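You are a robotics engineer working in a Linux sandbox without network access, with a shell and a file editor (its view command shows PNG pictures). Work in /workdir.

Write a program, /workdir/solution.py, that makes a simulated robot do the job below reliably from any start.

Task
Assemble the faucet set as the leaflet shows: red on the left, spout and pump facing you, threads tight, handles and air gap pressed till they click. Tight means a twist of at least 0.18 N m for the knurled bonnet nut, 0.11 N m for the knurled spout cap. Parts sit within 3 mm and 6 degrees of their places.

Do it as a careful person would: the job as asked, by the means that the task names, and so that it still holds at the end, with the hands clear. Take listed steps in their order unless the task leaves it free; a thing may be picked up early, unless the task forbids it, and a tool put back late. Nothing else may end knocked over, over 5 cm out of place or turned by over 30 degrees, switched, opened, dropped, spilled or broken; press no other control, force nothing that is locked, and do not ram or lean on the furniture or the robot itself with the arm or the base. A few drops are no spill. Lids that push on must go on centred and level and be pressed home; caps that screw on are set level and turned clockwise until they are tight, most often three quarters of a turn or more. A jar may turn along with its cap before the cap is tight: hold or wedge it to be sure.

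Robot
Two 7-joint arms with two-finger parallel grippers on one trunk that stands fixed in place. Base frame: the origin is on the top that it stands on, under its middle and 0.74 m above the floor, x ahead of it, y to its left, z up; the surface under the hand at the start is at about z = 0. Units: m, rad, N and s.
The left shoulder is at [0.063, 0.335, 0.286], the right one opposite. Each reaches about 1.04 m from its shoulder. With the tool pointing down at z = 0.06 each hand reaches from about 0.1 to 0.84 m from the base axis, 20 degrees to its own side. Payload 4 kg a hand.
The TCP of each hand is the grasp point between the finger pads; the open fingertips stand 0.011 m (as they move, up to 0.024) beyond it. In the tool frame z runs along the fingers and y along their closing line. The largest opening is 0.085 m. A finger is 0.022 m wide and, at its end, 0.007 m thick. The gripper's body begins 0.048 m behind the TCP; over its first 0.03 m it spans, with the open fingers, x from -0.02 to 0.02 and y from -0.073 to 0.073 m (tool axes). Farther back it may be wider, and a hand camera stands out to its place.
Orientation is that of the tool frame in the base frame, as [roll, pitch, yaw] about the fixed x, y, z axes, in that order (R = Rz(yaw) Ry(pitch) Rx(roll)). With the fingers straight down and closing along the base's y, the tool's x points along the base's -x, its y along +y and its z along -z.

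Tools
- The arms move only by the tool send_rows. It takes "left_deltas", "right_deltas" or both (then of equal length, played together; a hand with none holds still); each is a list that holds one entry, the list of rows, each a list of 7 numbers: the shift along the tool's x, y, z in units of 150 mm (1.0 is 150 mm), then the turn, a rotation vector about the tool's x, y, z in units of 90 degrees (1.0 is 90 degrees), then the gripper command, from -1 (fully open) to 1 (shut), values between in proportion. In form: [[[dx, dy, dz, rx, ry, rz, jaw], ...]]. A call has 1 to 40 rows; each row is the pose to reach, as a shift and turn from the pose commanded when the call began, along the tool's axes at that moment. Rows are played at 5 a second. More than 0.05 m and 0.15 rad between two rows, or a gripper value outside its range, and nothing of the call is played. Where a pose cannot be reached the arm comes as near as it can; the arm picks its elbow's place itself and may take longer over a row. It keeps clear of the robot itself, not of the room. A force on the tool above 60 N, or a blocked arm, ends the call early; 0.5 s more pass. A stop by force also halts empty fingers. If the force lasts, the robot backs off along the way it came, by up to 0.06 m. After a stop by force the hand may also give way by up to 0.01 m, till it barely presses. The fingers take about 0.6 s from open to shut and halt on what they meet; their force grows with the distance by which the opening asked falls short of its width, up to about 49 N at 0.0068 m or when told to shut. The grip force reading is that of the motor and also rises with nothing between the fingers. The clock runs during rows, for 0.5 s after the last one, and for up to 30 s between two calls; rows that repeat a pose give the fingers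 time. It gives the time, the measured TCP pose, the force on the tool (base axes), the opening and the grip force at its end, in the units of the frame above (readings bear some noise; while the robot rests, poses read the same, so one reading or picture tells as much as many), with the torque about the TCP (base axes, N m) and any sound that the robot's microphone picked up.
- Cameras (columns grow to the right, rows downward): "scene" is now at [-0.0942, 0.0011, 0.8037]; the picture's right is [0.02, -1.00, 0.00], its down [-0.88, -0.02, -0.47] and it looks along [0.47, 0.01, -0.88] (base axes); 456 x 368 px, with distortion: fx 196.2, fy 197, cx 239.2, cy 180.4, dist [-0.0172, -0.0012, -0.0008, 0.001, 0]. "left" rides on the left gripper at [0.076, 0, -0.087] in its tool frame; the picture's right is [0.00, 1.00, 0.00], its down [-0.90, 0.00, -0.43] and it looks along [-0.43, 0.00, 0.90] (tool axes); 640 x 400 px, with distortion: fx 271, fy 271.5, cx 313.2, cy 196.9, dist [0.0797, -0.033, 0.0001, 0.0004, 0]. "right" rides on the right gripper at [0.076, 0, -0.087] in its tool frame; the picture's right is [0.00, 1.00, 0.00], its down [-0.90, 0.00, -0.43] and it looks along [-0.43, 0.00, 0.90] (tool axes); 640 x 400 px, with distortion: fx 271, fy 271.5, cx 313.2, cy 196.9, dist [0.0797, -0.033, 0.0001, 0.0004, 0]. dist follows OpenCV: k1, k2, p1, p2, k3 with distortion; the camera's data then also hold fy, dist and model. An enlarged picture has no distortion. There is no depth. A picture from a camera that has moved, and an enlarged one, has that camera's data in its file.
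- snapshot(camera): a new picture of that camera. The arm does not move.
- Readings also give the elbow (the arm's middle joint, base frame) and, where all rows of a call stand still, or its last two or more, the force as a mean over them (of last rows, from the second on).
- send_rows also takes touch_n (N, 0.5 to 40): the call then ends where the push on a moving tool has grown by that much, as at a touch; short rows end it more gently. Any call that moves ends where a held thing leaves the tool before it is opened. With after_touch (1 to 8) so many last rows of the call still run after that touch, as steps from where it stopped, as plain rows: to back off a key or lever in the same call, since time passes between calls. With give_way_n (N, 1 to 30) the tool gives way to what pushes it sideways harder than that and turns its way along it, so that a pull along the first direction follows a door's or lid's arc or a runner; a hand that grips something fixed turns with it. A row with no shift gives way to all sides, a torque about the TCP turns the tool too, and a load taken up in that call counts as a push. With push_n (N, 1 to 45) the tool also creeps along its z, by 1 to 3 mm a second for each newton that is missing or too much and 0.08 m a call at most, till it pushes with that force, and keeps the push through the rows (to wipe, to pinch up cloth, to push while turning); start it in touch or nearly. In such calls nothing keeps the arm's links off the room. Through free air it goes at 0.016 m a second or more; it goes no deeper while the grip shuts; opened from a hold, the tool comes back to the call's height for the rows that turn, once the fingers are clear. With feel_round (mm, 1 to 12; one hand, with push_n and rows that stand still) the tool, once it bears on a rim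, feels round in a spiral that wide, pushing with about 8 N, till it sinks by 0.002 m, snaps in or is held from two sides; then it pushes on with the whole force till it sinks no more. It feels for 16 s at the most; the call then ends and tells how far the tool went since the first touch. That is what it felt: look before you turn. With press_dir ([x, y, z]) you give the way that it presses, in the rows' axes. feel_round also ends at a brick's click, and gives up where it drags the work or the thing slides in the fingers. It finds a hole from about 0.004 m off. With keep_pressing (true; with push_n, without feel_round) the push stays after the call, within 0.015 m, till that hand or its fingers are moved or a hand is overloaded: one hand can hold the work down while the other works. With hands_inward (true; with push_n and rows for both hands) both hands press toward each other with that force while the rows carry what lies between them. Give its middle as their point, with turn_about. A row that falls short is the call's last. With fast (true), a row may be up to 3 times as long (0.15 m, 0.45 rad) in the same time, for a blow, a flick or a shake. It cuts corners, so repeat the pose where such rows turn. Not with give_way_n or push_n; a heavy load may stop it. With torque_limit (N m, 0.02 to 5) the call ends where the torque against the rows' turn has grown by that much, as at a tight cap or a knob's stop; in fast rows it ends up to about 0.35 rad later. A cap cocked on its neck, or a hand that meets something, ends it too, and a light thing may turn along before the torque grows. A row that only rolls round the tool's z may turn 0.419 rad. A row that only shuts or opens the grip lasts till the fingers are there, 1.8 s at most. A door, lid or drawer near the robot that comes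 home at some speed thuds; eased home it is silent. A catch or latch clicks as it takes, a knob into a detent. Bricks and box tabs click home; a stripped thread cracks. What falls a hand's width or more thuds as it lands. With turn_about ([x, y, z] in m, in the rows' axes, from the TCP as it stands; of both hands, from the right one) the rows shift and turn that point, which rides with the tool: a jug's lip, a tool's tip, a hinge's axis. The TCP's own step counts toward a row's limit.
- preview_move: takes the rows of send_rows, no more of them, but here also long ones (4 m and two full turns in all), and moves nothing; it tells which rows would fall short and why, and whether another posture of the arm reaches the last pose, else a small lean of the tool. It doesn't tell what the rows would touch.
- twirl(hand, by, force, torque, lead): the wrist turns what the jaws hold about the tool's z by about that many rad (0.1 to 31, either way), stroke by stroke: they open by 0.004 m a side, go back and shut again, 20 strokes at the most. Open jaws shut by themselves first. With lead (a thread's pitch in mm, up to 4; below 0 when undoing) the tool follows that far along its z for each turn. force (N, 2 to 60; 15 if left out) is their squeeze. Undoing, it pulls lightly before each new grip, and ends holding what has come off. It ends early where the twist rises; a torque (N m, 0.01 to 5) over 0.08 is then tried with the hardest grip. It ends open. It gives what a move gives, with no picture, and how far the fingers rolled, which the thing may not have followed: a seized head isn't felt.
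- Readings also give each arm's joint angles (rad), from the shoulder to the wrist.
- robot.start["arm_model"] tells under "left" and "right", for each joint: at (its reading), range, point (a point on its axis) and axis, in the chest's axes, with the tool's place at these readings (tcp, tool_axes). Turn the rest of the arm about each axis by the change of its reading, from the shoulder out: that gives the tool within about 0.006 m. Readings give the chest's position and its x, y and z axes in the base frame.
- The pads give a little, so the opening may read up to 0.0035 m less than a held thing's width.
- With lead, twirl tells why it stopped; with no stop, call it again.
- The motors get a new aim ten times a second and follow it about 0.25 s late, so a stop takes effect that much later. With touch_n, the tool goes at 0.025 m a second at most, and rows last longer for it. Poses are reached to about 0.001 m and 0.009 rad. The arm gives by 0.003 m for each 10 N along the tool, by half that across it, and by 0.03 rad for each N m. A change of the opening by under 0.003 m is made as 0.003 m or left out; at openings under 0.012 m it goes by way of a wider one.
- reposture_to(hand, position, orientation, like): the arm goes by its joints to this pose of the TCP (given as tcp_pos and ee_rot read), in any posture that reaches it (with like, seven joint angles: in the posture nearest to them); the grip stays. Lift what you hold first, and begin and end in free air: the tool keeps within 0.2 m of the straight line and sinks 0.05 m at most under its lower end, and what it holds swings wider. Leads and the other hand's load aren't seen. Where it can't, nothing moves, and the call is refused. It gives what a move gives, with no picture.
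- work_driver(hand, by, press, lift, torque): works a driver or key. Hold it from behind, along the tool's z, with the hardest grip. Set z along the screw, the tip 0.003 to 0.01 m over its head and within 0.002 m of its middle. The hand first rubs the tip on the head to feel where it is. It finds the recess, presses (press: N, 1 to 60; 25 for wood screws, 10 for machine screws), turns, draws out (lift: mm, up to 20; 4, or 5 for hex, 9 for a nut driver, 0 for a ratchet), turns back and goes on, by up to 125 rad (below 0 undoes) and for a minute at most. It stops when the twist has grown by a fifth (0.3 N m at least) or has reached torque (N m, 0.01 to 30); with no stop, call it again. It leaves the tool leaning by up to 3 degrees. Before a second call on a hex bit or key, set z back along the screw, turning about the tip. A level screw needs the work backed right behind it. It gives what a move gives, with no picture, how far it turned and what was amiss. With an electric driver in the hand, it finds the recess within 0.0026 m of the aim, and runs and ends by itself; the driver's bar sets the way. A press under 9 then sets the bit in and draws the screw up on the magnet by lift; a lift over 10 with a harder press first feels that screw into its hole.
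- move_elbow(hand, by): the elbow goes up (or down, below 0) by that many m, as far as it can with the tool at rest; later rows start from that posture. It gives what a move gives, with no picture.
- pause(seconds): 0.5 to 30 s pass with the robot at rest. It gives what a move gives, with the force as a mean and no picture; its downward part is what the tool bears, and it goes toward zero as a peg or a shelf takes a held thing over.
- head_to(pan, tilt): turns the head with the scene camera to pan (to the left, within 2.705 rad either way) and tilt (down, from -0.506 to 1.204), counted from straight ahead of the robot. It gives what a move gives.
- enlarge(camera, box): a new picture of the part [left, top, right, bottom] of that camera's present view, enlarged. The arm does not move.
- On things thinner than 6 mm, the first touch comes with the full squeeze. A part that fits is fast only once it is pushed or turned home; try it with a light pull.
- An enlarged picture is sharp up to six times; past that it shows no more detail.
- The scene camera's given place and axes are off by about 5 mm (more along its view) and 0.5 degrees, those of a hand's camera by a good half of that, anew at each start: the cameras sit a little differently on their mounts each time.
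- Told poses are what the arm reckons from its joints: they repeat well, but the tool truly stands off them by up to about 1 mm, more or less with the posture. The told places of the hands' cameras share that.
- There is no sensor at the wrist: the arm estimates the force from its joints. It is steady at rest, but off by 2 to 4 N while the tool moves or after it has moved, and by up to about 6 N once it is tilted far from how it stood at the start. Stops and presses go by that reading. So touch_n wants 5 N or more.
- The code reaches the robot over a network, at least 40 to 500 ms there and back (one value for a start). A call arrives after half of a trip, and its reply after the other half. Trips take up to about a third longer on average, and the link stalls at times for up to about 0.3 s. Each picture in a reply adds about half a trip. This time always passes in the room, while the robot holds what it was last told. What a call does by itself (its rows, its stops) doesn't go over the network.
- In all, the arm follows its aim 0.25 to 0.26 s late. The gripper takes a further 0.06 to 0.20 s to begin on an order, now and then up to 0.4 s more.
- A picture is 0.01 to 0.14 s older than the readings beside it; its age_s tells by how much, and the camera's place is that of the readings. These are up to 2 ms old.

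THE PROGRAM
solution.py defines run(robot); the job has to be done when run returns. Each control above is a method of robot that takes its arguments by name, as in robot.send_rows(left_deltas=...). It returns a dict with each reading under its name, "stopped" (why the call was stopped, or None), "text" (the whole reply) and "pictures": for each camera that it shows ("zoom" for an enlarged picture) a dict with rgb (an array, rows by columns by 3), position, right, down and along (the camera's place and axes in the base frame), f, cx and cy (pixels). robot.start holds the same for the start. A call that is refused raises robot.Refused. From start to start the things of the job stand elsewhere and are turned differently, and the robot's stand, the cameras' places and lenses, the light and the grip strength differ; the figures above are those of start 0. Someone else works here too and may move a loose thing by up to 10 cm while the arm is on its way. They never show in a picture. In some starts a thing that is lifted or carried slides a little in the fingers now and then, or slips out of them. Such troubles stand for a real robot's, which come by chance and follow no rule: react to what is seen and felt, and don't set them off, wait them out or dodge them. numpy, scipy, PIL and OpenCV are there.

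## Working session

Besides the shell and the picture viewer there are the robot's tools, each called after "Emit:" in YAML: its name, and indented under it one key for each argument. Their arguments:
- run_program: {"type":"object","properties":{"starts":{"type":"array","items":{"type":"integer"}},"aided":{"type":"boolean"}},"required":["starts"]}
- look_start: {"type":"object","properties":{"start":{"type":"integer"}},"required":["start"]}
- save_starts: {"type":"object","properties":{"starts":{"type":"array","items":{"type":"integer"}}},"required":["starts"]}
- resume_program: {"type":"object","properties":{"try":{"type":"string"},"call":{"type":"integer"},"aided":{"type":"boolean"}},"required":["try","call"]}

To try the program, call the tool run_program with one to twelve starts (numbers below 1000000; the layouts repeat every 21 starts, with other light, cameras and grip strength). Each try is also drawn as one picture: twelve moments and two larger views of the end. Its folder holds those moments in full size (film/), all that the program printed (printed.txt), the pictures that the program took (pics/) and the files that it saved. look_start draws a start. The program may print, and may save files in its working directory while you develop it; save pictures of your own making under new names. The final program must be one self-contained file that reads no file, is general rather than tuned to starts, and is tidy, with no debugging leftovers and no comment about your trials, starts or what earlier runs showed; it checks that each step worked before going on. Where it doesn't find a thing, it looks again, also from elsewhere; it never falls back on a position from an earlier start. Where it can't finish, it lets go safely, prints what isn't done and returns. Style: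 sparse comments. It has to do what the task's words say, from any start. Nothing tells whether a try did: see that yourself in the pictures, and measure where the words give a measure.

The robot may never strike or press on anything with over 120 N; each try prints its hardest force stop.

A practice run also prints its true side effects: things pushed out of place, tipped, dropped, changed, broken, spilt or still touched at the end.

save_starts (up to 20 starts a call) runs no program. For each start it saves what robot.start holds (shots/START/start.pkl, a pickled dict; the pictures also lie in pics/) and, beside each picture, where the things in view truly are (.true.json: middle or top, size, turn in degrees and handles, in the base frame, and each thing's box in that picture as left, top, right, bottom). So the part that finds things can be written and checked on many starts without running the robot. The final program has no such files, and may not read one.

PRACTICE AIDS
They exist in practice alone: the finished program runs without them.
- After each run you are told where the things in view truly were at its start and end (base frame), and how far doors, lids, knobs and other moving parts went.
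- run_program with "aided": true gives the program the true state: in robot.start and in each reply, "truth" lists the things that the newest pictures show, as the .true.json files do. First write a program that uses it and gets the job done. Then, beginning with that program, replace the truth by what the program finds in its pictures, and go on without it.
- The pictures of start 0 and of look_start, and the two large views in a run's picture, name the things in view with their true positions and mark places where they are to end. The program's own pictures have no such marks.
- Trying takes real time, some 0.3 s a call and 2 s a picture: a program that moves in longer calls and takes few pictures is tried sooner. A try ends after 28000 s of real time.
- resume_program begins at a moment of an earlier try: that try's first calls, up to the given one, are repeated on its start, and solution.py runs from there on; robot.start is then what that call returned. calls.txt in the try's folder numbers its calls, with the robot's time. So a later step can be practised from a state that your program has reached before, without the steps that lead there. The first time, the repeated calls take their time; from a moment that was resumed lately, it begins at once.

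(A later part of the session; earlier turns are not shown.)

View /workdir/tmp/a.png

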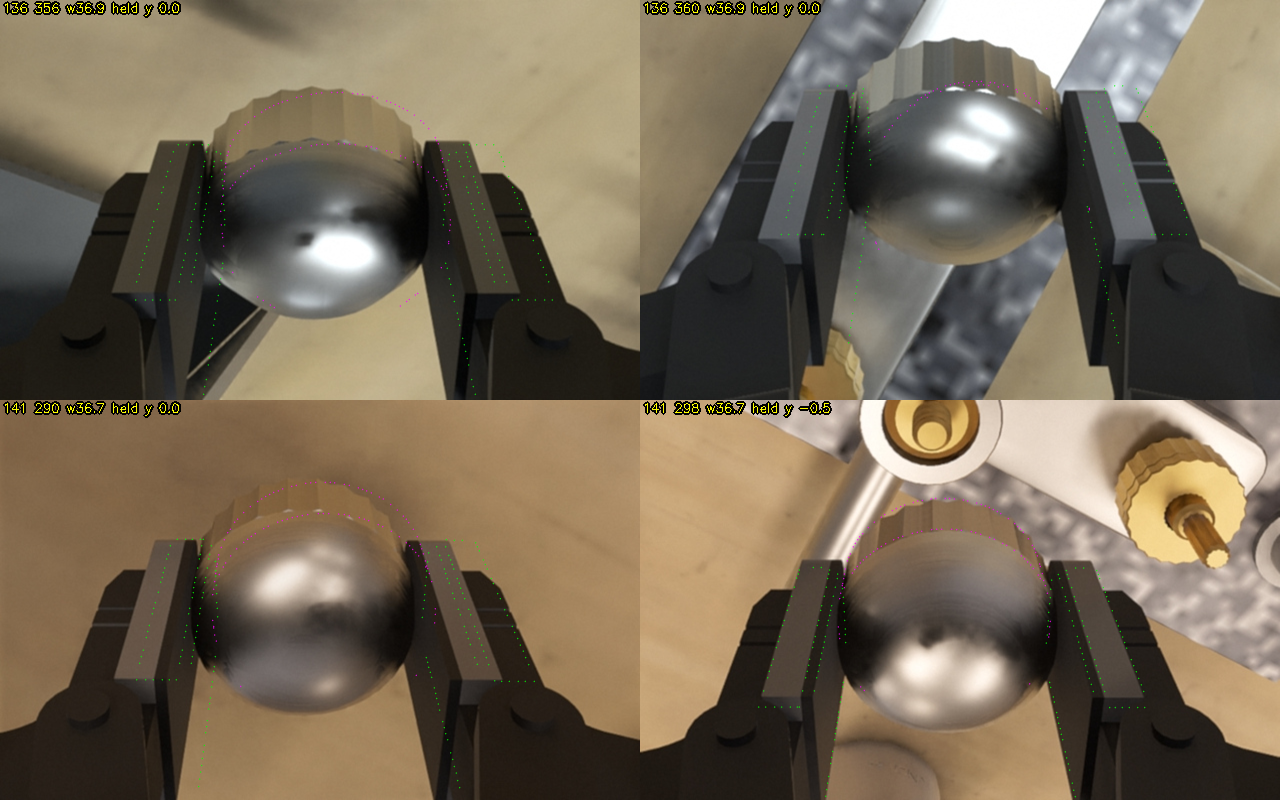

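```bash
cd /workdir && wc -l src/*.py && cat src/10_geom.py src/20_shapes.py src/25_parts.py
```

```text
   102 src/10_geom.py
   231 src/20_shapes.py
   171 src/25_parts.py
   355 src/30_vision.py
   197 src/40_arm.py
   362 src/50_bench.py
   335 src/60_worker.py
   401 src/70_fitter.py
  2154 total
"""Assembles the kitchen faucet set in the order of its leaflet."""
import contextlib
import dataclasses
import functools
import itertools

import cv2
import numpy as np
from scipy import ndimage
from scipy.optimize import least_squares
from scipy.spatial import cKDTree
from scipy.spatial.transform import Rotation

MM = 0.001
DEG = np.pi / 180
EX, EY, EZ = np.eye(3)


class Trouble(Exception):
    """A step did not work out and may be tried again."""


class Lost(Trouble):
    """The part is no longer in the fingers."""


# ---------------------------------------------------------------- poses

def unit(v):
    return v / np.maximum(np.linalg.norm(v, axis=-1, keepdims=True), 1e-12)


def wrap(a, period=2 * np.pi):
    return (a + period / 2) % period - period / 2


def pose(p=(0, 0, 0), R=np.eye(3)):
    T = np.eye(4)
    T[:3, :3], T[:3, 3] = R, p
    return T


def shift(x=0.0, y=0.0, z=0.0):
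    return pose((x, y, z))


def turn(axis, angle=1.0):
    return pose(R=cv2.Rodrigues(np.asarray(axis, float) * angle)[0])


def inv(T):
    return pose(-T[:3, 3] @ T[:3, :3], T[:3, :3].T)


def apply(T, points):
    return np.asarray(points) @ T[:3, :3].T + T[:3, 3]


def rotvec(T):
    return Rotation.from_matrix(T[:3, :3]).as_rotvec()


def about(point, T):
    return pose(point) @ T @ pose(-np.asarray(point))


def gap(A, B):
    D = inv(A) @ B
    return np.linalg.norm(D[:3, 3]), np.linalg.norm(rotvec(D))


def near(A, B, far, angle):
    return np.less(gap(A, B), (far, angle)).all()


def blend(A, B, t):
    D = inv(A) @ B
    return A @ pose(D[:3, 3] * t) @ turn(rotvec(D), t)


def yaw_of(T):
    return np.arctan2(T[1, 0], T[0, 0])


def lean_of(T):
    return np.arccos(np.clip(T[2, 2], -1, 1))


def at_height(T, z):
    return shift(z=z - T[2, 3]) @ T


def box_around(points, half):
    corners = np.array(list(itertools.product((-1, 1), repeat=3))) * half
    return (np.reshape(points, (-1, 1, 3)) + corners).reshape(-1, 3)


def downward(yaw=0.0, tilt=0.0):
    """Fingers down, the camera toward yaw; tilt leans the wrist to the camera's side."""
    return turn(EZ, yaw) @ turn(EY, tilt) @ turn(EX, np.pi)


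# ---------------------------------------------------------------- shapes (drawn in mm)

WOOD, GREY, BRASS, RED, BLUE, GREEN, CHROME, ANY = range(8)


def circle(radius, step):
    a = np.linspace(0, 2 * np.pi, max(8, int(2 * np.pi * radius / step)), endpoint=False)
    return np.column_stack([np.cos(a), np.sin(a), 0 * a])


def pointing(origin, direction):
    z = unit(np.asarray(direction, float))
    x = unit(np.cross(EY if abs(z[1]) < 0.9 else EX, z))
    return pose(np.asarray(origin) * MM, np.column_stack([x, np.cross(z, x), z]))


class Shape:
    """A surface as points (place, normal, curl, finish) and creases (place, two normals)."""

    def __init__(self, step=0.8):
        self.step, self.skin, self.creases = step, np.zeros((0, 10)), np.zeros((0, 9))
        self.dome = None        # points on a polished top that is round about the origin

    def add(self, T, points, *vectors, finish=None):
        columns = [apply(T, points * MM)] + [np.broadcast_to(v, points.shape) @ T[:3, :3].T for v in vectors]
        if finish is None:
            self.creases = np.vstack([self.creases, np.hstack(columns)])
        else:
            self.skin = np.vstack([self.skin, np.column_stack(columns + [np.full(len(points), finish)])])

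    def sweep(self, finish, profile, T, rim):
        """Sweeps a profile of (offset, height), listed with the solid on its left, round a rim."""
        profile = np.array(profile, float)
        normals = unit(np.diff(profile, axis=0)[:, ::-1] * [1, -1])
        for i, (a, b, n) in enumerate(zip(profile, profile[1:], normals)):
            count = int(np.ceil(np.linalg.norm(b - a) / self.step))
            for r, z in a + np.outer((np.arange(count) + 0.5) / count, b - a):
                points, out = rim(r)
                self.add(T, points + EZ * z, out * n[0] + EZ * n[1],
                         (np.roll(out, 1, 0) - out) * n[0] / 2, finish=finish)
            m = normals[i - 1]
            if (i or np.array_equal(a, profile[-1])) and m @ n < 0.85:
                points, out = rim(a[0])
                self.add(T, points + EZ * a[1], out * n[0] + EZ * n[1], out * m[0] + EZ * m[1])
        return self

    def lathe(self, finish, profile, T=pose()):
        return self.sweep(finish, profile, T, lambda r: (circle(r, self.step) * r, circle(r, self.step)))

    def seam(self, radius, height, slope=0):
        """A line that shows all round a wall or, with a slope, on a top."""
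        out = circle(radius, self.step)
        self.add(pose(), out * radius + EZ * height, unit(out + EZ * 30 * slope), unit(out + EZ * (60 * slope + 0.01)))
        return self

    def tube(self, finish, path, radius):
        path = np.array([(x, 0, z) for x, z in path], float)
        for a, b in zip(path, path[1:]):
            self.lathe(finish, [(radius, 0), (radius, np.linalg.norm(b - a))], pointing(a, b - a))
        return self

    def block(self, finish, middle, half, low, high, corner=0.0, bevel=0.1, holes=()):
        """An upright block with rounded corners, a bevelled top and holes of (x, y, radius)."""
        T, inner = shift(middle[0] * MM, middle[1] * MM), np.array(half) - corner
        grid = np.stack(np.meshgrid(*[np.linspace(-h, h, int(2 * h / self.step) + 2) for h in half], 0), -1)
        grid = grid.reshape(-1, 3)
        keep = np.linalg.norm(np.maximum(np.abs(grid[:, :2]) - inner, 0), axis=1) <= max(corner - bevel, 0) + 1e-6
        for x, y, r in holes:
            keep &= np.hypot(grid[:, 0] - x, grid[:, 1] - y) > r
            self.lathe(finish, [(r + 0.1, high), (r, high), (r, high - 3)], T @ shift(x * MM, y * MM))
        self.add(T, grid[keep] + EZ * high, EZ, 0, finish=finish)
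        ends = np.array([(1, 1, 0), (-1, 1, 0), (-1, -1, 0), (1, -1, 0)]) * [*inner, 0]
        points, out = [], []
        for i in range(4):
            count = int(np.linalg.norm(ends[i] - ends[i - 1]) / self.step) + 2
            bend = np.linspace(0, 1, int(1.6 * corner / self.step))
            points += [*np.linspace(ends[i - 1], ends[i], count), *[ends[i]] * len(bend)]
            out += [(np.cos(a), np.sin(a), 0) for a in np.pi / 2 * (i + np.r_[np.zeros(count), bend])]
        points, out = np.array(points), np.array(out)
        profile = [(corner - 0.1, low), (corner, low), (corner, high - bevel), (corner - bevel, high), (corner - bevel - 0.1, high)]
        profile = profile if bevel > 0.1 else profile[:2] + [(corner, high), profile[-1]]
        return self.sweep(finish, profile, T, lambda r: (points + out * r, out))

    @functools.cache
    def hull(self, cell=0.003):
        return thin(self.skin[:, :3], cell)

    def standing(self, T, height=0.0):
        """The pose T, raised or lowered until the shape's lowest point is at the height."""
        return shift(z=height - apply(T, np.vstack([self.skin[:, :3], self.creases[:, :3]]))[:, 2].min()) @ T


def thin(points, cell):
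    return points[np.unique(np.round(points / cell), axis=0, return_index=True)[1]]


def tip_reach(width):
    """How far the fingertips stand beyond the TCP at this opening."""
    return np.sqrt(0.0575 ** 2 - (width / 2 - 0.0055) ** 2) - 0.0328


def by_millimetre(build):
    cached = functools.cache(build)
    return lambda width: cached(int(np.clip(round(width / MM), 0, 85)) * MM)


def finger_blocks(width):
    """Pad, pad holder and link of a finger, each as half width, thickness, back end and front end."""
    tip = tip_reach(width) / MM
    return [(11, 7, tip - 37, tip), (9, 13, tip - 33, tip - 7), (19, 32, -50, tip - 33)]


@by_millimetre
def finger_shape(width):
    shape = Shape(2)
    for (half, thick, low, high), side in itertools.product(finger_blocks(width), (-1, 1)):
        shape.block(ANY, (0, side * (width / MM + thick) / 2), (half, thick / 2), low, high)
    return shape


def pad_shape(width):
    """The edges of the finger pads that the hand's camera sees."""
    tip, shape = tip_reach(width) / MM, Shape()
    for side in (-1, 1):
        y = side * (width / 2 / MM + np.array([-0.07, 1.42, 6.54]))
        lines = [((10.8, at, tip - 34), (10.8, at, tip - 4), EX, EY) for at in y]
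        lines += [((10.8, y[1], z), (10.8, y[2], z), EX, EZ) for z in (tip - 3.2, tip - 37.1)]
        lines += [((-10.8, y[0], tip - 34), (-10.8, y[0], tip - 5), EX, -side * EY),
                  ((-7, y[0], tip), (7, y[0], tip), EZ, -side * EY)]
        for a, b, *normals in lines:
            shape.add(pose(), np.linspace(a, b, 24), *normals)
    return shape


@by_millimetre
def hand_points(width):
    """Points on the hand, its camera and the wrist, with 3 mm to spare behind the fingers."""
    body = Shape(8).block(ANY, (0, 0), (23, 67 + width / MM / 10), -100, -43)
    body.block(ANY, (-7, 0), (51, 42), -150, -76, 20).block(ANY, (70, 0), (32, 20), -125, -73)
    body.lathe(ANY, [(48, -330), (48, -150)])
    return np.vstack([finger_shape(width).hull(0.004), body.hull(0.01)])


@functools.cache
def limb_shape(length):
    return Shape(8).lathe(ANY, [(0, -50), (68, -50), (68, length + 50), (0, length + 50)])


def cartridge_shape(colour):
    shape = Shape().lathe(colour, [(0, 0), (9.4, 0), (10, 0.6), (10, 25.3), (13.5, 25.3), (13.5, 29.4), (7, 29.4)])
    return shape.lathe(ANY, [(7, 29.4), (7, 40.8), (5.5, 42.4), (4.35, 42.4), (4.35, 62.4), (3.2, 63.6), (0, 63.6)])


def handle_shape(colour):
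    shape = Shape().lathe(CHROME, [(0, 22), (22, 22), (22, 0), (25, 0), (24.3, 27), (20.5, 33), (11.4, 41),
                                   (10.5, 47), (11.9, 52), (11.9, 64.3), (9, 67.3), (7.4, 67.3)])
    for d in (EX, EY, -EX, -EY):
        shape.lathe(CHROME, [(4.1, 11.5), (5.4, 28.2), (4.7, 29), (0, 29)], pointing(EZ * 58.5, d))
    return shape.lathe(colour, [(7.4, 67.3), (0, 67.6)]).seam(7.4, 67.3, 1)


def spout_shape():
    shape = Shape().lathe(CHROME, [(12.8, 0), (19, 0), (19, 63.6), (18.4, 64.2), (12.8, 64.2), (12.8, 0)])
    shape.lathe(CHROME, [(10.6, 0), (10.6, 8), (9, 9)], pointing((16, 0, 33.2), (1, 0, 0.17)))
    shape.lathe(CHROME, [(0, 0), (10.5, 0), (10.5, 15), (9, 15)], shift(0.17, 0, 0.046))
    return shape.tube(CHROME, [(24.7, 34.7), (38, 37.4), (58, 43.3), (77.5, 52.3), (97, 63), (116.5, 72.4), (136, 79.1),
                               (153, 82.3), (162, 81.3), (168, 77), (170, 70), (170, 61)], 9)


def pump_shape():
    shape = Shape().lathe(GREY, [(0, 0), (3, 0), (3, 45), (5, 45), (7.1, 47), (7.1, 75)])
    shape.lathe(CHROME, [(7.1, 75), (13, 75), (13, 107), (11.3, 109), (0, 109)])
    return shape.tube(CHROME, [(13, 100.5), (49, 101.2), (57, 100.5), (63, 97.5), (67.5, 93.3)], 3.5)


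def nut_shape():
    return Shape().lathe(BRASS, [(16.8, 0), (20.25, 0), (20.25, 17.3), (19.8, 18), (7.5, 18), (7.5, 14), (8.5, 13),
                                 (15.8, 13), (15.8, 1), (16.8, 0)]).seam(20.25, 13.5)


def plate_shape():
    return Shape(1.2).block(CHROME, (0, 0), (130, 28), 0, 20, 12, 1, [(-100, 0, 17), (0, 0, 13.5), (100, 0, 17)])


def spout_cap_shape():
    shape = Shape().lathe(CHROME, [(0, 10), (5, 10), (5, 1.3), (6.3, 0), (18.3, 0), (18.3, 10.7), (17.3, 16), (16.7, 17),
                                   (11.7, 21.6), (0, 24)]).seam(18.3, 10.7)
    shape.dome = shape.skin[shape.skin[:, 2] > 0.0125, :3]
    return shape


def gap_cap_shape():
    return Shape().lathe(GREEN, [(0, 13), (14.4, 13), (14.4, 1), (15.4, 0), (17.4, 0), (17.4, 15.8), (15.5, 17.8),
                                 (0, 17.8)]).seam(17.4, 13)


def cover_shape():
    return Shape().lathe(CHROME, [(0, 40), (18.5, 40), (18.5, 1), (19.5, 0), (21.5, 0), (21.5, 43), (18.6, 46), (0, 46)]
                         ).seam(21.5, 39.7)


def collar_shape():
    return Shape().lathe(CHROME, [(7.5, 0), (12.6, 0), (12.6, 18), (19.9, 18), (19.9, 35.2), (19.3, 36), (9.5, 36),
                                  (7.5, 34), (7.5, 0)])


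def valve_shape():
    """The valve body and the air gap, about the foot of the spout's post."""
    shape = Shape().block(BRASS, (0, 0), (14, 114), 87, 92, 3, 3)
    for y in (-0.1, 0.1):
        shape.lathe(BRASS, [(14.8, 92), (14.8, 109.5), (15.4, 110), (15.4, 118.2), (14.5, 119), (11.9, 119),
                            (10.6, 117.5), (10.6, 94), (0, 94)], shift(y=y))
    shape.lathe(BRASS, [(12.3, 92), (12.3, 165), (9.5, 168), (4.8, 168), (4.8, 178), (3.7, 179), (0, 179)])
    shape.seam(12.3, 115).seam(12.3, 154.5)
    return shape.lathe(GREY, [(20, 84), (20, 87), (14, 87), (14, 117), (12, 119), (0, 119)], shift(y=-0.178))


def deck_shape():
    return Shape(2).block(GREY, (0, 0), (60, 220), 64, 84, holes=[(0, 178, 13.5)])


def jig_shape():
    """The deck's feet and the holders that are screwed to the bench beside it."""
    shape = Shape(2).lathe(WOOD, [(11, 10), (11, 35), (0, 35)], shift(0.155, -0.385))
    for middle, half, high in [((-35, 285), (22, 22), 12), ((-35, -285), (22, 22), 12), ((0, 385), (27, 27), 20),
                               ((135, 385), (20, 20), 78), ((155, -385), (30, 30), 10),
                               ((0, 120), (56, 19), 64), ((0, -160), (56, 19), 64)]:
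        shape.block(WOOD, middle, half, 0, high)
    return shape


# ---------------------------------------------------------------- parts

@dataclasses.dataclass
class Hold:
    """Where the pads may take a part: they close along the frame's y, with their tips between z = 0 and height."""
    frame: np.ndarray
    width: float
    height: float
    most_tilt: float = 180
    cost: float = 0.0
    seats: bool = True

    def grips(self):
        for tilt in np.arange(-self.most_tilt, self.most_tilt + 1, 15) * DEG:
            side, down = abs(np.sin(tilt)), abs(np.cos(tilt))
            beyond = 4 * side if down > 0.4 else min(8.0, self.width / 2 - 1)
            z = 11 * side + beyond * down if down > 0.4 or self.height >= 22 else self.height / 2
            z = z if np.cos(tilt) > -0.1 else self.height - z
            for flip in (0, np.pi):
                tool = shift(z=z * MM) @ downward(flip, tilt) @ shift(z=beyond * MM - tip_reach(self.width * MM))
                yield Grip(self.frame @ tool, self.width * MM, self.cost + 1.5 * tilt ** 2, self.seats)


@dataclasses.dataclass
class Grip:
    tool: np.ndarray
    width: float
    cost: float
    seats: bool


@dataclasses.dataclass(eq=False)
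class Part:
    name: str
    shape: Shape
    place: tuple                # y and z of its foot on the deck
    entry: float                # how far above its place it begins to go on
    holds: list
    rests: list                 # the tips and spins with which it can lie
    usual: int = 1              # how many of those are to be expected unless it has fallen
    order: int = 0              # of its symmetry; 0 if it is round
    facing: float = 0.0
    torque: float = 0.0
    clicks: bool = False
    sinks: float = 0.0          # from how far above its place it slides home by itself
    stands_off: float = 0.0     # how far above its place it stays until it is turned or pressed home
    stands: tuple = ()          # its poses in a holder
    hooks: tuple = ()           # holes that a fingertip can drag it by
    socket: 'Part' = None       # a loose part that it stands in
    pose: np.ndarray = None
    fitted: bool = False
    handled: bool = False       # it may no longer lie as it was put out
    last: np.ndarray = None     # where it was before it went missing
    refuted: tuple = ()         # places where it was wrongly thought to be
    pushes: tuple = ()          # where it lay when it was pushed, and which way

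    def lose(self, refute=False):
        if self.pose is not None:
            self.refuted += (self.pose[:3, 3],) * refute
            self.pose, self.last, self.handled = None, self.middle, True

    def points(self, cell=0.003):
        return apply(self.pose, self.shape.hull(cell))

    @property
    def middle(self):
        return self.points().mean(0)

    @property
    def plain(self):
        """Whether it is round and all chrome, and so easily taken for another such part."""
        return not self.order and (self.shape.skin[:, 9] == CHROME).all()

    @property
    def twins(self):
        count = self.order or 24
        return [turn(EZ, 2 * np.pi * i / count) for i in range(count)]

    def resting(self, rest):
        """Its pose when it lies so, with its middle over the origin."""
        R = turn(EX, rest[0] * DEG) @ turn(EZ, rest[1] * DEG)
        return self.shape.standing(pose(-apply(R, self.shape.hull(0.001).mean(0))) @ R)

    def settled(self, T, height):
        """The rest that the part comes to from T."""
        ups = [(turn(EX, tip * DEG) @ turn(EZ, spin * DEG) @ S)[2, :3] for tip, spin in self.rests for S in self.twins]
        up = T[:3, :3] @ max(ups, key=lambda up: up @ T[2, :3])
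        tip = turn(unit(np.cross(up, EZ)), np.arccos(min(up[2], 1)))
        return self.shape.standing(about(apply(T, self.shape.hull().mean(0)), tip) @ T, height)

    def yaws(self, T):
        """The turns about the vertical that make the part at T look different."""
        level = abs(T[2, 2]) > 0.98
        if level and not self.order:
            return [0.0]
        span = 2 * np.pi / (self.order if level else 1)
        radius = np.linalg.norm(apply(T, self.shape.hull())[:, :2].std(0))
        return np.linspace(0, span, int(span * radius / 0.003) + 1, endpoint=False)

    def grips(self):
        found = [grip for hold in self.holds for grip in hold.grips()]
        return [grip for grip in found if (self.order or grip.tool[1, 1] < 0.5) and self.clears(grip)]

    def clears(self, grip):
        """Whether the hand touches the part with its pads alone."""
        x, y, z = apply(inv(grip.tool), self.shape.hull(0.0015)).T / MM
        out = np.abs(y) - grip.width / 2 / MM
        fingers = [(np.abs(x) < half + 1) & (out > 1) & (out < thick + 5) & (z > low) & (z < high + 1.5)
                   for half, thick, low, high in finger_blocks(grip.width)]
        return not np.any(fingers) and z[np.abs(x) < 26].min() > -42 and z.min() > -70


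def hold(z, width, height, x=0.0, yaw=0.0, **options):
    return Hold(shift(x * MM, 0, z * MM) @ turn(EZ, yaw * DEG), width, height, **options)


def sideways(frame, width):
    """Holds on a tube along the frame's x, for a part that lies on its side."""
    return [Hold(frame @ turn(EX, a) @ shift(z=-0.004), width, 8, 30, 1, False) for a in (np.pi / 2, -np.pi / 2)]


def endwise(length):
    """A hold on both ends of a part that lies on its side."""
    return Hold(shift(z=length / 2 * MM) @ turn(EX, np.pi / 2) @ shift(z=-0.004), length, 0, 0, 2, False)


def catalogue():
    """The parts in the leaflet's order."""
    tumbles = [(0, 0), (180, 0), (90, 0)]
    sides = [('hot', RED, 100), ('cold', BLUE, -100)]
    nut = nut_shape()
    parts = [Part(f'{name} cartridge', cartridge_shape(colour), (y, 93.7), 25.3,
                  [hold(31.5, 14, 10, most_tilt=30), hold(45, 9, 19, most_tilt=90, cost=0.5),
                   hold(0, 20, 22, most_tilt=135, seats=False), endwise(63.6)],
                  [(0, 0), (82, 0), (105, 0)]) for name, colour, y in sides]
    parts.append(Part('deck plate', plate_shape(), (0, 84), 95,
                      [hold(3, 56, 17, x, most_tilt=30, cost=c) for x, c in ((42, 0), (62, 0.6))]
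                      + [hold(3, 56, 14, x, cost=c, seats=False) for x, c in ((0, 0), (50, 0.5), (100, 2))],
                      [(0, 0)], order=2, facing=np.pi / 2, sinks=12, hooks=[(-0.1, 0, 0), (0.1, 0, 0)]))
    parts += [Part(f'{name} bonnet nut', nut, (y, 111), 46.3, [hold(3, 40.5, 12), endwise(18)], tumbles,
                   torque=0.27, stands_off=4.5) for name, _, y in sides]
    parts.append(Part('spout', spout_shape(), (0, 104), 75,
                      [hold(49, 38, 22, yaw=90, most_tilt=60), hold(29, 18, 20, 55, most_tilt=30, cost=5),
                       *sideways(shift(0.055, 0, 0.0424) @ turn(EY, -0.33), 18)],
                      [(90, -3), (-90, 3), (-16, 90)], usual=0, order=1, facing=np.pi,
                      stands=[shift(z=0.012) @ turn(EY, 3 * DEG)]))
    parts.append(Part('spout cap', spout_cap_shape(), (0, 169), 10, [hold(2, 36.5, 14), endwise(24)], tumbles,
                      torque=0.18, stands_off=5))
    parts += [Part(f'{name} handle', handle_shape(colour), (y, 105), 52.3,
                   [hold(8, 49, 18, yaw=45), hold(49, 58, 18, most_tilt=45, cost=1.5), endwise(67.6),
                    *[hold(2, 49, 24, yaw=yaw, cost=2, seats=False) for yaw in (0, 22, 45, 68)],
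                    *[Hold(pointing((17, 0, 58.5), EX) @ turn(EZ, yaw * DEG), 10.5, 12, 60, 4, False)
                      for yaw in (0, 45, 90, 135)]],
                   [(0, 0), (180, 0), (90, 45)], order=4, clicks=True, stands_off=3) for name, colour, y in sides]
    parts.append(Part('air gap cap', gap_cap_shape(), (-178, 106), 13, [hold(3, 35, 12), endwise(17.8)], tumbles,
                      clicks=True, stands_off=3))
    collar = Part('pump collar', collar_shape(), (178, 66), 18,
                  [hold(21, 40, 12), hold(2, 25, 12, cost=1, seats=False), endwise(36)], tumbles + [(69, 0)], sinks=6)
    parts.append(collar)
    parts.append(Part('air gap cover', cover_shape(), (-178, 88), 36, [hold(20, 43, 23), endwise(46)], tumbles,
                      clicks=True, stands_off=3))
    crosswise = [hold(z, width, 22, yaw=90 + spin, most_tilt=90, cost=cost, seats=width > 20) for spin in (-7.5, 7.5)
                 for z, width, cost in ((71, 26, 0), (65, 26, 0.3), (50, 14, 1))]
    parts.append(Part('soap pump', pump_shape(), (178, 27), 75,
                      [*[hold(84, 26, 24, yaw=yaw, most_tilt=30, cost=abs(yaw) / 100) for yaw in (0, 30, -30)],
                       hold(95, 7, 9, 38, most_tilt=30, cost=5), *crosswise, *sideways(shift(0.032, 0, 0.101), 7)],
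                      [(90, -7.5), (-90, 7.5)], usual=2, order=1, facing=np.pi, sinks=13, stands=[shift(z=0.003)],
                      socket=collar))
    return parts
```

```bash
cd /workdir && cat src/70_fitter.py
```

```text
# ---------------------------------------------------------------- the job

PITCH = 1.5


class Fitter(Worker):
    def __init__(self, robot):
        super().__init__(robot)
        self.done = []
        self.aimed = None       # the arm and tool pose of the present attempt

    def approach(self, part, seat):
        """Brings a hand close over the part, looking as it goes, until a plan fits what it sees."""
        bench, stuck = self.bench, 0
        for _ in range(8):
            if part.pose is None:
                self.seek(part)
            move = bench.plan(part, seat)
            if move.cost == np.inf:
                stuck += self.spot(self.overlook(part.middle * [1, 1, 0], 0.3), part)
                if stuck > 1 and seat and (other := bench.neighbour(part)):
                    self.move_aside(other)
                continue
            arm, before, self.aimed = move.arm, part.pose, (move.arm, move.take.tool)
            self.travel(arm, move.take.hover, move.take.posture)
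            if self.spot(arm, part) and (move := bench.follow(move, part, before)):
                before, rise = part.pose, np.clip(part.points()[:, 2].max() - move.take.tool[2, 3], 0, 0.04) + 0.02
                arm.jaws(move.take.opening)
                arm.go(shift(z=rise) @ move.take.entry, step=0.025)
                if self.confirm(arm, part) and (move := bench.follow(move, part, before)):
                    return move
            bench.misses.append(self.aimed)
        part.lose(refute=True)
        raise Trouble('there is no way to take it')

    def reach_in(self, arm, tool):
        arm.aim = arm.pose
        if not arm.feel(self.bench.entry(tool, arm.opening)[0], tool):
            raise Trouble('the fingers met something on the way down')

    def draw_back(self, arm):
        arm.line(self.bench.entry(arm.aim, arm.opening)[0], step=0.012)

    def fetch(self, part, seat=True):
        """Takes the part up or, where it has no room for that, pushes it to where it has more."""
        move = self.approach(part, seat)
        arm, part.handled = move.arm, True
        arm.jaws(move.take.opening)
        self.reach_in(arm, move.take.tool)
        if not move.width:
            start = arm.pose
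            part.pushes += ((part.middle, unit(move.slide)),)
            arm.feel(pose(move.slide) @ arm.aim, step=0.003, force=12)
            part.pose = pose((arm.pose - start)[:3, 3] - unit(move.slide) * 0.006) @ part.pose
            arm.line(pose(-unit(move.slide) * 0.004) @ arm.aim, step=0.004)
            self.draw_back(arm)
            return move
        if abs(arm.jaws(0) - move.width) > 0.0045:
            raise Trouble('the fingers did not get it')
        across = (inv(arm.pose) @ move.take.tool)[1, 3]
        arm.load, arm.held, arm.shown = part, shift(y=-across) @ inv(arm.pose) @ part.pose, None
        arm.go(shift(z=0.004) @ arm.aim, step=0.004)
        if move.slide.any() and not arm.feel(pose(move.slide) @ arm.aim, force=12):
            self.release(arm, move.take.opening)
            raise Trouble('it is caught under the deck')
        arm.go(shift(z=0.035) @ arm.aim, step=0.012)
        self.sight_load(arm)
        return move

    def move_aside(self, part):
        move = self.fetch(part, seat=False)
        if move.width:
            self.lay_down(move.arm)

    def carry(self, arm, goals, rise):
        """Takes the load over the best of the goals; gives that goal and the opening to let go with."""
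        put = self.bench.put(arm, self.bench.relief(arm.load), inv(arm.held), arm.width, goals, rise)
        if put.cost == np.inf:
            raise Trouble('it cannot be put there as it sits in the fingers')
        self.aimed, hover = (arm, put.tool), at_height(put.tool, put.hover[2, 3])
        q = arm.links.inverse(hover, put.posture, 1.0)[0]
        self.travel(arm, *((put.hover, put.posture) if q is None else (hover, q)))
        return put.tool @ arm.held, put.opening

    def release(self, arm, opening):
        part, arm.load = arm.load, None
        if part:
            part.pose = arm.pose @ arm.held
        arm.jaws(opening)
        self.draw_back(arm)

    def lay_down(self, arm):
        part = arm.load
        for _ in range(3):
            planned = arm.held
            goal, opening = self.carry(arm, self.bench.layings(part, self.bench.relief(part), planned), PUT_RISE)
            try:
                self.sight_load(arm)
            except Trouble:
                break
            if near(planned, arm.held, 0.004, 6 * DEG):
                break
        arm.feel(part.shape.standing(goal, -0.008) @ inv(arm.held), step=0.003, force=7)
        self.release(arm, opening)
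        part.pose = part.settled(part.pose, 0)

    def line_up(self, arm, part, goal):
        """Lowers the load by eye to just over its way in; gives the goal as seen, or None if the load slid."""
        planned, error = arm.held, pose()
        height = self.bench.place(part)[2, 3] + (part.entry + 6) * MM
        for doubt in (1.5, 0.6, 0.4, 0.4):
            self.sight_load(arm)
            if not near(planned, arm.held, 0.004, 6 * DEG):
                return None
            error = self.sight_place(arm, part, error, doubt)
            above = at_height(error @ goal, height)
            if near(part.pose, above, 0.0025, 2 * DEG):
                break
            arm.go(shift(z=0.015) @ above @ inv(arm.held), step=0.02)
            arm.feel(above @ inv(arm.held))
        return error @ goal

    def peck(self, arm):
        """Sets the load down lightly round about what stops it, until it finds its way in."""
        stop = arm.pose
        for i in range(1, 70):
            aside = pose(turn(EZ, 2.4 * i)[:3, 0] * 0.00062 * np.sqrt(i + 2)) @ stop
            arm.play([at_height(arm.aim, stop[2, 3] + 0.002)] + [shift(z=up * MM) @ aside for up in (2, 2, 0, -2.4, -2.4)])
            if arm.pose[2, 3] < stop[2, 3] - 0.0009:
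                return True
        return False

    def sink(self, arm, part, goal):
        """Lowers the load onto its place, giving way to what guides it; tells whether it got there."""
        home, tool = self.bench.place(part)[2, 3], goal @ inv(arm.held)
        let_fall = goal[2, 3] > home + 0.003
        slack = max(min((part.entry - part.stands_off) / 2, 6), part.sinks) * MM

        def excess():
            return (arm.pose @ arm.held)[2, 3] - max(goal[2, 3] + 0.003, home + part.stands_off * MM + slack)

        start, calm, bottom = arm.pose, arm.force, tool[2, 3] - (0 if let_fall else 0.003)
        arm.aim, planned, goals = start, arm.held, [at_height(tool, start[2, 3] - 0.004)]
        for _ in range(6):
            if arm.feel(*goals, at_height(tool, bottom), step=0.0025, force=6) and let_fall:
                arm.feel(shift(z=home - goal[2, 3]) @ arm.aim, step=0.0015, force=6)
                arm.line(shift(z=0.001) @ arm.aim)
                break
            before, goals = excess(), []
            arm.push(9)
            side = (arm.force - calm) * [1, 1, 0]
            if excess() > 0:
                self.sight_load(arm)
            if excess() <= 0 or not near(planned, arm.held, np.inf, 4 * DEG):
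                break
            if np.linalg.norm(side) > 3.5:
                arm.line(pose(side * 0.00015 + EZ * 0.001) @ arm.aim)
            elif excess() > before - 0.002 and not self.peck(arm):
                break
            tool = arm.aim
        self.sight_load(arm)
        if excess() > 0:
            arm.line(at_height(arm.aim, start[2, 3] + 0.01), step=0.008)
            self.sight_load(arm)
            return False
        return True

    def duck(self, arm, part):
        """Opens wide and lowers the hand, so that what juts out over a finger comes off it and is not dragged along."""
        relief, arm.load, arm.opening = self.bench.relief(part), None, 0.052
        hand, ahead = hand_points(arm.opening), arm.aim @ shift(z=tip_reach(arm.width) - tip_reach(arm.opening))
        room = -max(relief.sunk(apply(T, hand), 0.002) for T in (ahead, self.bench.entry(ahead, arm.opening)[0]))
        arm.line(ahead, ahead)
        arm.feel(shift(z=-np.clip(room - 0.006, 0, 0.02)) @ ahead, step=0.003, force=7)
        self.draw_back(arm)

    def seat(self, arm, part):
        bench, blocked = self.bench, 0
        for _ in range(5):
            goal, opening = self.carry(arm, bench.seatings(part, bench.relief(part)), part.entry * MM + PUT_RISE)
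            goal = self.line_up(arm, part, goal)
            if goal is None:
                continue
            if self.sink(arm, part, goal):
                x, y, _ = np.abs(apply(arm.held, part.shape.hull())).T
                if ((x < 0.03) & (y > arm.width / 2 + 0.012)).any():
                    self.duck(arm, part)
                else:
                    self.release(arm, opening)
                part.pose = bench.seated(part, part.stands_off * MM)
                return self.check(part, part.stands_off, arm)
            blocked += 1
            if blocked == 2:
                break
        raise Trouble('it does not go on')

    def inspect(self, part, high=0.0, arm=None):
        """Tells whether the part is seen to sit on its place, at most so many mm too high."""
        place, swivels = self.bench.place(part), part.order == 1
        for arm in (None if swivels else arm, None):
            box = box_around(part.points(0.01), 0.025 if swivels else 0.008)
            view = self.look(arm or self.overlook(part.middle, 0.24), box, part)
            frame, start = pose(place[:3, 3] + EZ * (part.middle - place[:3, 3])), part.pose
            if part.order:
                trials = [(start @ turn(EZ, yaw * DEG), spreads(2, 2, 1.5, 0.7, 0.7, 7)) for yaw in (0, 18, -18, 38, -38)]
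                start = start @ turn(EZ, yaw_of(inv(start) @ match(view, part.shape, trials, frame).pose))
            trials = [(start, spreads(1.5, 1.5, 1.5, 0.7, 0.7, 3)), (start, spreads(4, 4, 4, 5, 5, 8))]
            trials += [(shift(z=rise) @ start, spreads(4, 4, 4, 6, 6, 10)) for rise in (0.008, 0.016)]
            seen = match(view, part.shape, trials, frame, 0.12)
            there, off = seen.plausible() and seen.weight > 2.5, apply(seen.pose @ inv(place), frame[:3, 3]) - frame[:3, 3]
            if there and np.less([np.hypot(*off[:2]), off[2], lean_of(seen.pose)], [0.006, (high + 3) * MM, 4 * DEG]).all():
                part.pose = seen.pose
                part.pose = self.bench.seated(part, high * MM)
                return True
        if there:
            part.pose = seen.pose
        return False

    def check(self, part, high=0.0, arm=None):
        part.fitted = self.inspect(part, high, arm)
        if not part.fitted:
            if part.socket and not self.inspect(part.socket):
                part.socket.fitted = False
                part.lose()
            raise Trouble('it does not sit right')

    def come_over(self, part, grips, turns=(0.0,)):
        """Brings a hand over the fitted part, for a grip with room for these turns; gives the tool's goal."""
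        bench, options = self.bench, []
        relief = bench.relief(part)
        for arm, grip, S in itertools.product(self.arms, grips, part.twins):
            T = part.pose @ S @ grip.tool
            stances = [bench.stance(arm, relief, about(part.pose[:3, 3], turn(EZ, a)) @ T, grip.width, 0.08, (0.005,))
                       for a in turns]
            cost = max(stance.cost for stance in stances) + grip.cost + (arm is not self.active)
            if cost < np.inf:
                options.append((cost + 0.2 * np.abs(stances[0].posture - arm.joints).sum(), arm, stances[0]))
        if not options:
            raise Trouble('there is no room to get at it')
        _, arm, stance = min(options, key=lambda option: option[0])
        self.aimed = arm, stance.tool
        self.travel(arm, stance.hover, stance.posture)
        error = self.sight_place(arm, part)
        arm.jaws(stance.opening)
        arm.go(shift(z=0.005) @ error @ stance.entry, step=0.02)
        return arm, error, error @ stance.tool

    def screw(self, part, by):
        """Screws the part down or, below 0, up; tells whether it got tight and how far the fingers rolled."""
        grip = cheapest(part.grips)
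        grip = dataclasses.replace(grip, tool=shift(z=0.002) @ grip.tool)
        arm, _, tool = self.come_over(part, [grip], (0, 1.0, -1.0))
        self.reach_in(arm, tool)
        rolled = 0
        for _ in range(4 if by > 0 else 1):
            arm.call('twirl', hand=arm.name, by=by, force=20, torque=part.torque * (1 if by > 0 else 3),
                     lead=np.sign(by) * PITCH)
            rolled += abs(self.cell.reading.get('fingers rolled', 0))
            if tight := 'rose to the torque' in self.cell.reading['text']:
                break
        self.release(arm, grip.width + 0.012)
        return tight, rolled

    def tighten(self, part):
        tight, rolled = self.screw(part, 30)
        part.pose = self.bench.seated(part)
        if not tight:
            self.check(part, part.stands_off, self.active)
            raise Trouble('it does not get tight')
        if rolled < 10 and not self.inspect(part, 0, self.active):
            self.screw(part, -22)
            part.fitted = False
            raise Trouble('it jammed on its thread')

    def press(self, part):
        tips = Grip(shift(z=part.shape.hull()[:, 2].max()) @ downward() @ shift(z=-tip_reach(0)), 0, 0, True)
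        arm, _, tool = self.come_over(part, [tips])
        arm.feel(shift(z=-0.01) @ tool, step=0.003, force=7)
        for force in (30, 45):
            if not self.cell.clicked:
                arm.push(force)
        if not self.cell.clicked:
            arm.line(shift(z=-0.018) @ arm.aim, step=0.001)
        arm.aim = arm.pose
        arm.line(shift(z=0.045) @ arm.aim, step=0.015)
        arm.jaws(OPEN)
        part.pose = self.bench.seated(part)
        if not self.cell.clicked:
            self.check(part, part.stands_off, arm)
            raise Trouble('it did not click')

    def face(self, part):
        """Swivels the part until it stands as in the leaflet; tells whether that was needed."""
        for turned in range(4):
            angle = wrap(yaw_of(self.bench.place(part)) - yaw_of(part.pose), 2 * np.pi / part.order)
            if abs(angle) < 3 * DEG:
                return turned > 0
            arm, error, tool = self.come_over(part, [grip for grip in part.grips if grip.seats], np.linspace(0, angle, 4))
            self.reach_in(arm, tool)
            width, swivel = arm.jaws(0), about(apply(error, part.pose[:3, 3]), turn(EZ, angle / 20))
            arm.play([np.linalg.matrix_power(swivel, i + 1) @ tool for i in range(20)], touch_n=15)
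            part.pose = arm.pose @ inv(tool) @ part.pose
            self.release(arm, width + 0.01)
            part.pose = self.bench.seated(part, part.stands_off * MM)
            self.check(part, part.stands_off, arm)
        raise Trouble('it does not turn as the leaflet shows')

    def install(self, part):
        if part.fitted and part.order == 1:
            self.check(part)
        if part.socket and not part.socket.fitted:
            self.install(part.socket)
        for _ in range(5):
            if part.fitted:
                break
            move = self.fetch(part)
            self.cell.clicked = False
            if move.seats:
                self.seat(move.arm, part)
            elif move.width:
                self.lay_down(move.arm)
        if not part.fitted:
            raise Trouble('it cannot be taken in a way that fits')
        if part.order == 1 or part.order == 4 and not self.cell.clicked:
            self.face(part)
        if part.torque:
            self.tighten(part)
        if part.clicks and not self.cell.clicked:
            self.press(part)

    def review(self):
        """Looks the finished faucet over and turns back what has swung aside."""
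        named = {part.name: part for part in self.bench.parts}
        if not self.inspect(named['spout']):
            raise Trouble('the spout is not seen in its place')
        if self.face(named['spout']):
            self.tighten(named['spout cap'])
        self.install(named['soap pump'])

    def let_go(self):
        """Frees the hand at work, laying down what it holds or looking where that has fallen."""
        arm = self.active
        if arm is None or self.bench.pose is None:
            return
        part = arm.load
        if part and arm.width > 0.003:
            self.lay_down(arm)
            return
        self.release(arm, min(arm.width + 0.01, OPEN))
        if part and np.hypot(*(part.pose - self.bench.place(part))[:2, 3]) < 0.05:
            part.pose = guess = self.bench.seated(part, part.stands_off * MM)
            part.fitted = self.inspect(part, part.stands_off)
            if part.pose is not guess:
                return
        if part:
            part.lose()

    def persist(self, name, step, *arguments):
        """Tries a step until it has worked, clearing up after each failure."""
        for attempt in range(9):
            try:
                if attempt:
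                    self.let_go()
                step(*arguments)
                self.done.append(name)
                return
            except Exception as trouble:
                print(f'{name}: {trouble}')
                self.bench.misses += [self.aimed] * (self.aimed is not None)
                self.aimed = None
        raise Trouble(f'gave up on the {name}')

    def give_up(self):
        """Lays down what a hand still holds or, failing that, lowers it until it touches and lets go."""
            self.let_go()
        for arm in [arm for arm in self.arms if arm.load]:
            with contextlib.suppress(Trouble):
                arm.feel(at_height(arm.aim, 0))
            self.release(arm, min(arm.width + 0.01, OPEN))

    def clear_hands(self):
        for arm in sorted(self.arms, key=lambda arm: arm is not self.active):
            self.park(arm)

    def work(self):
        steps = [('survey', self.survey), *[(part.name, self.install, part) for part in self.bench.parts],
                 ('last look', self.review)]
        try:
            self.persist('start', self.clear_hands)
            for step in steps:
                self.persist(*step)
        except Trouble as trouble:
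            print(f'Not done, since it {trouble}:', ', '.join(name for name, *_ in steps if name not in self.done))
            self.give_up()
        with contextlib.suppress(Trouble):
            self.persist('end', self.clear_hands)


def run(robot):
    Fitter(robot).work()
```

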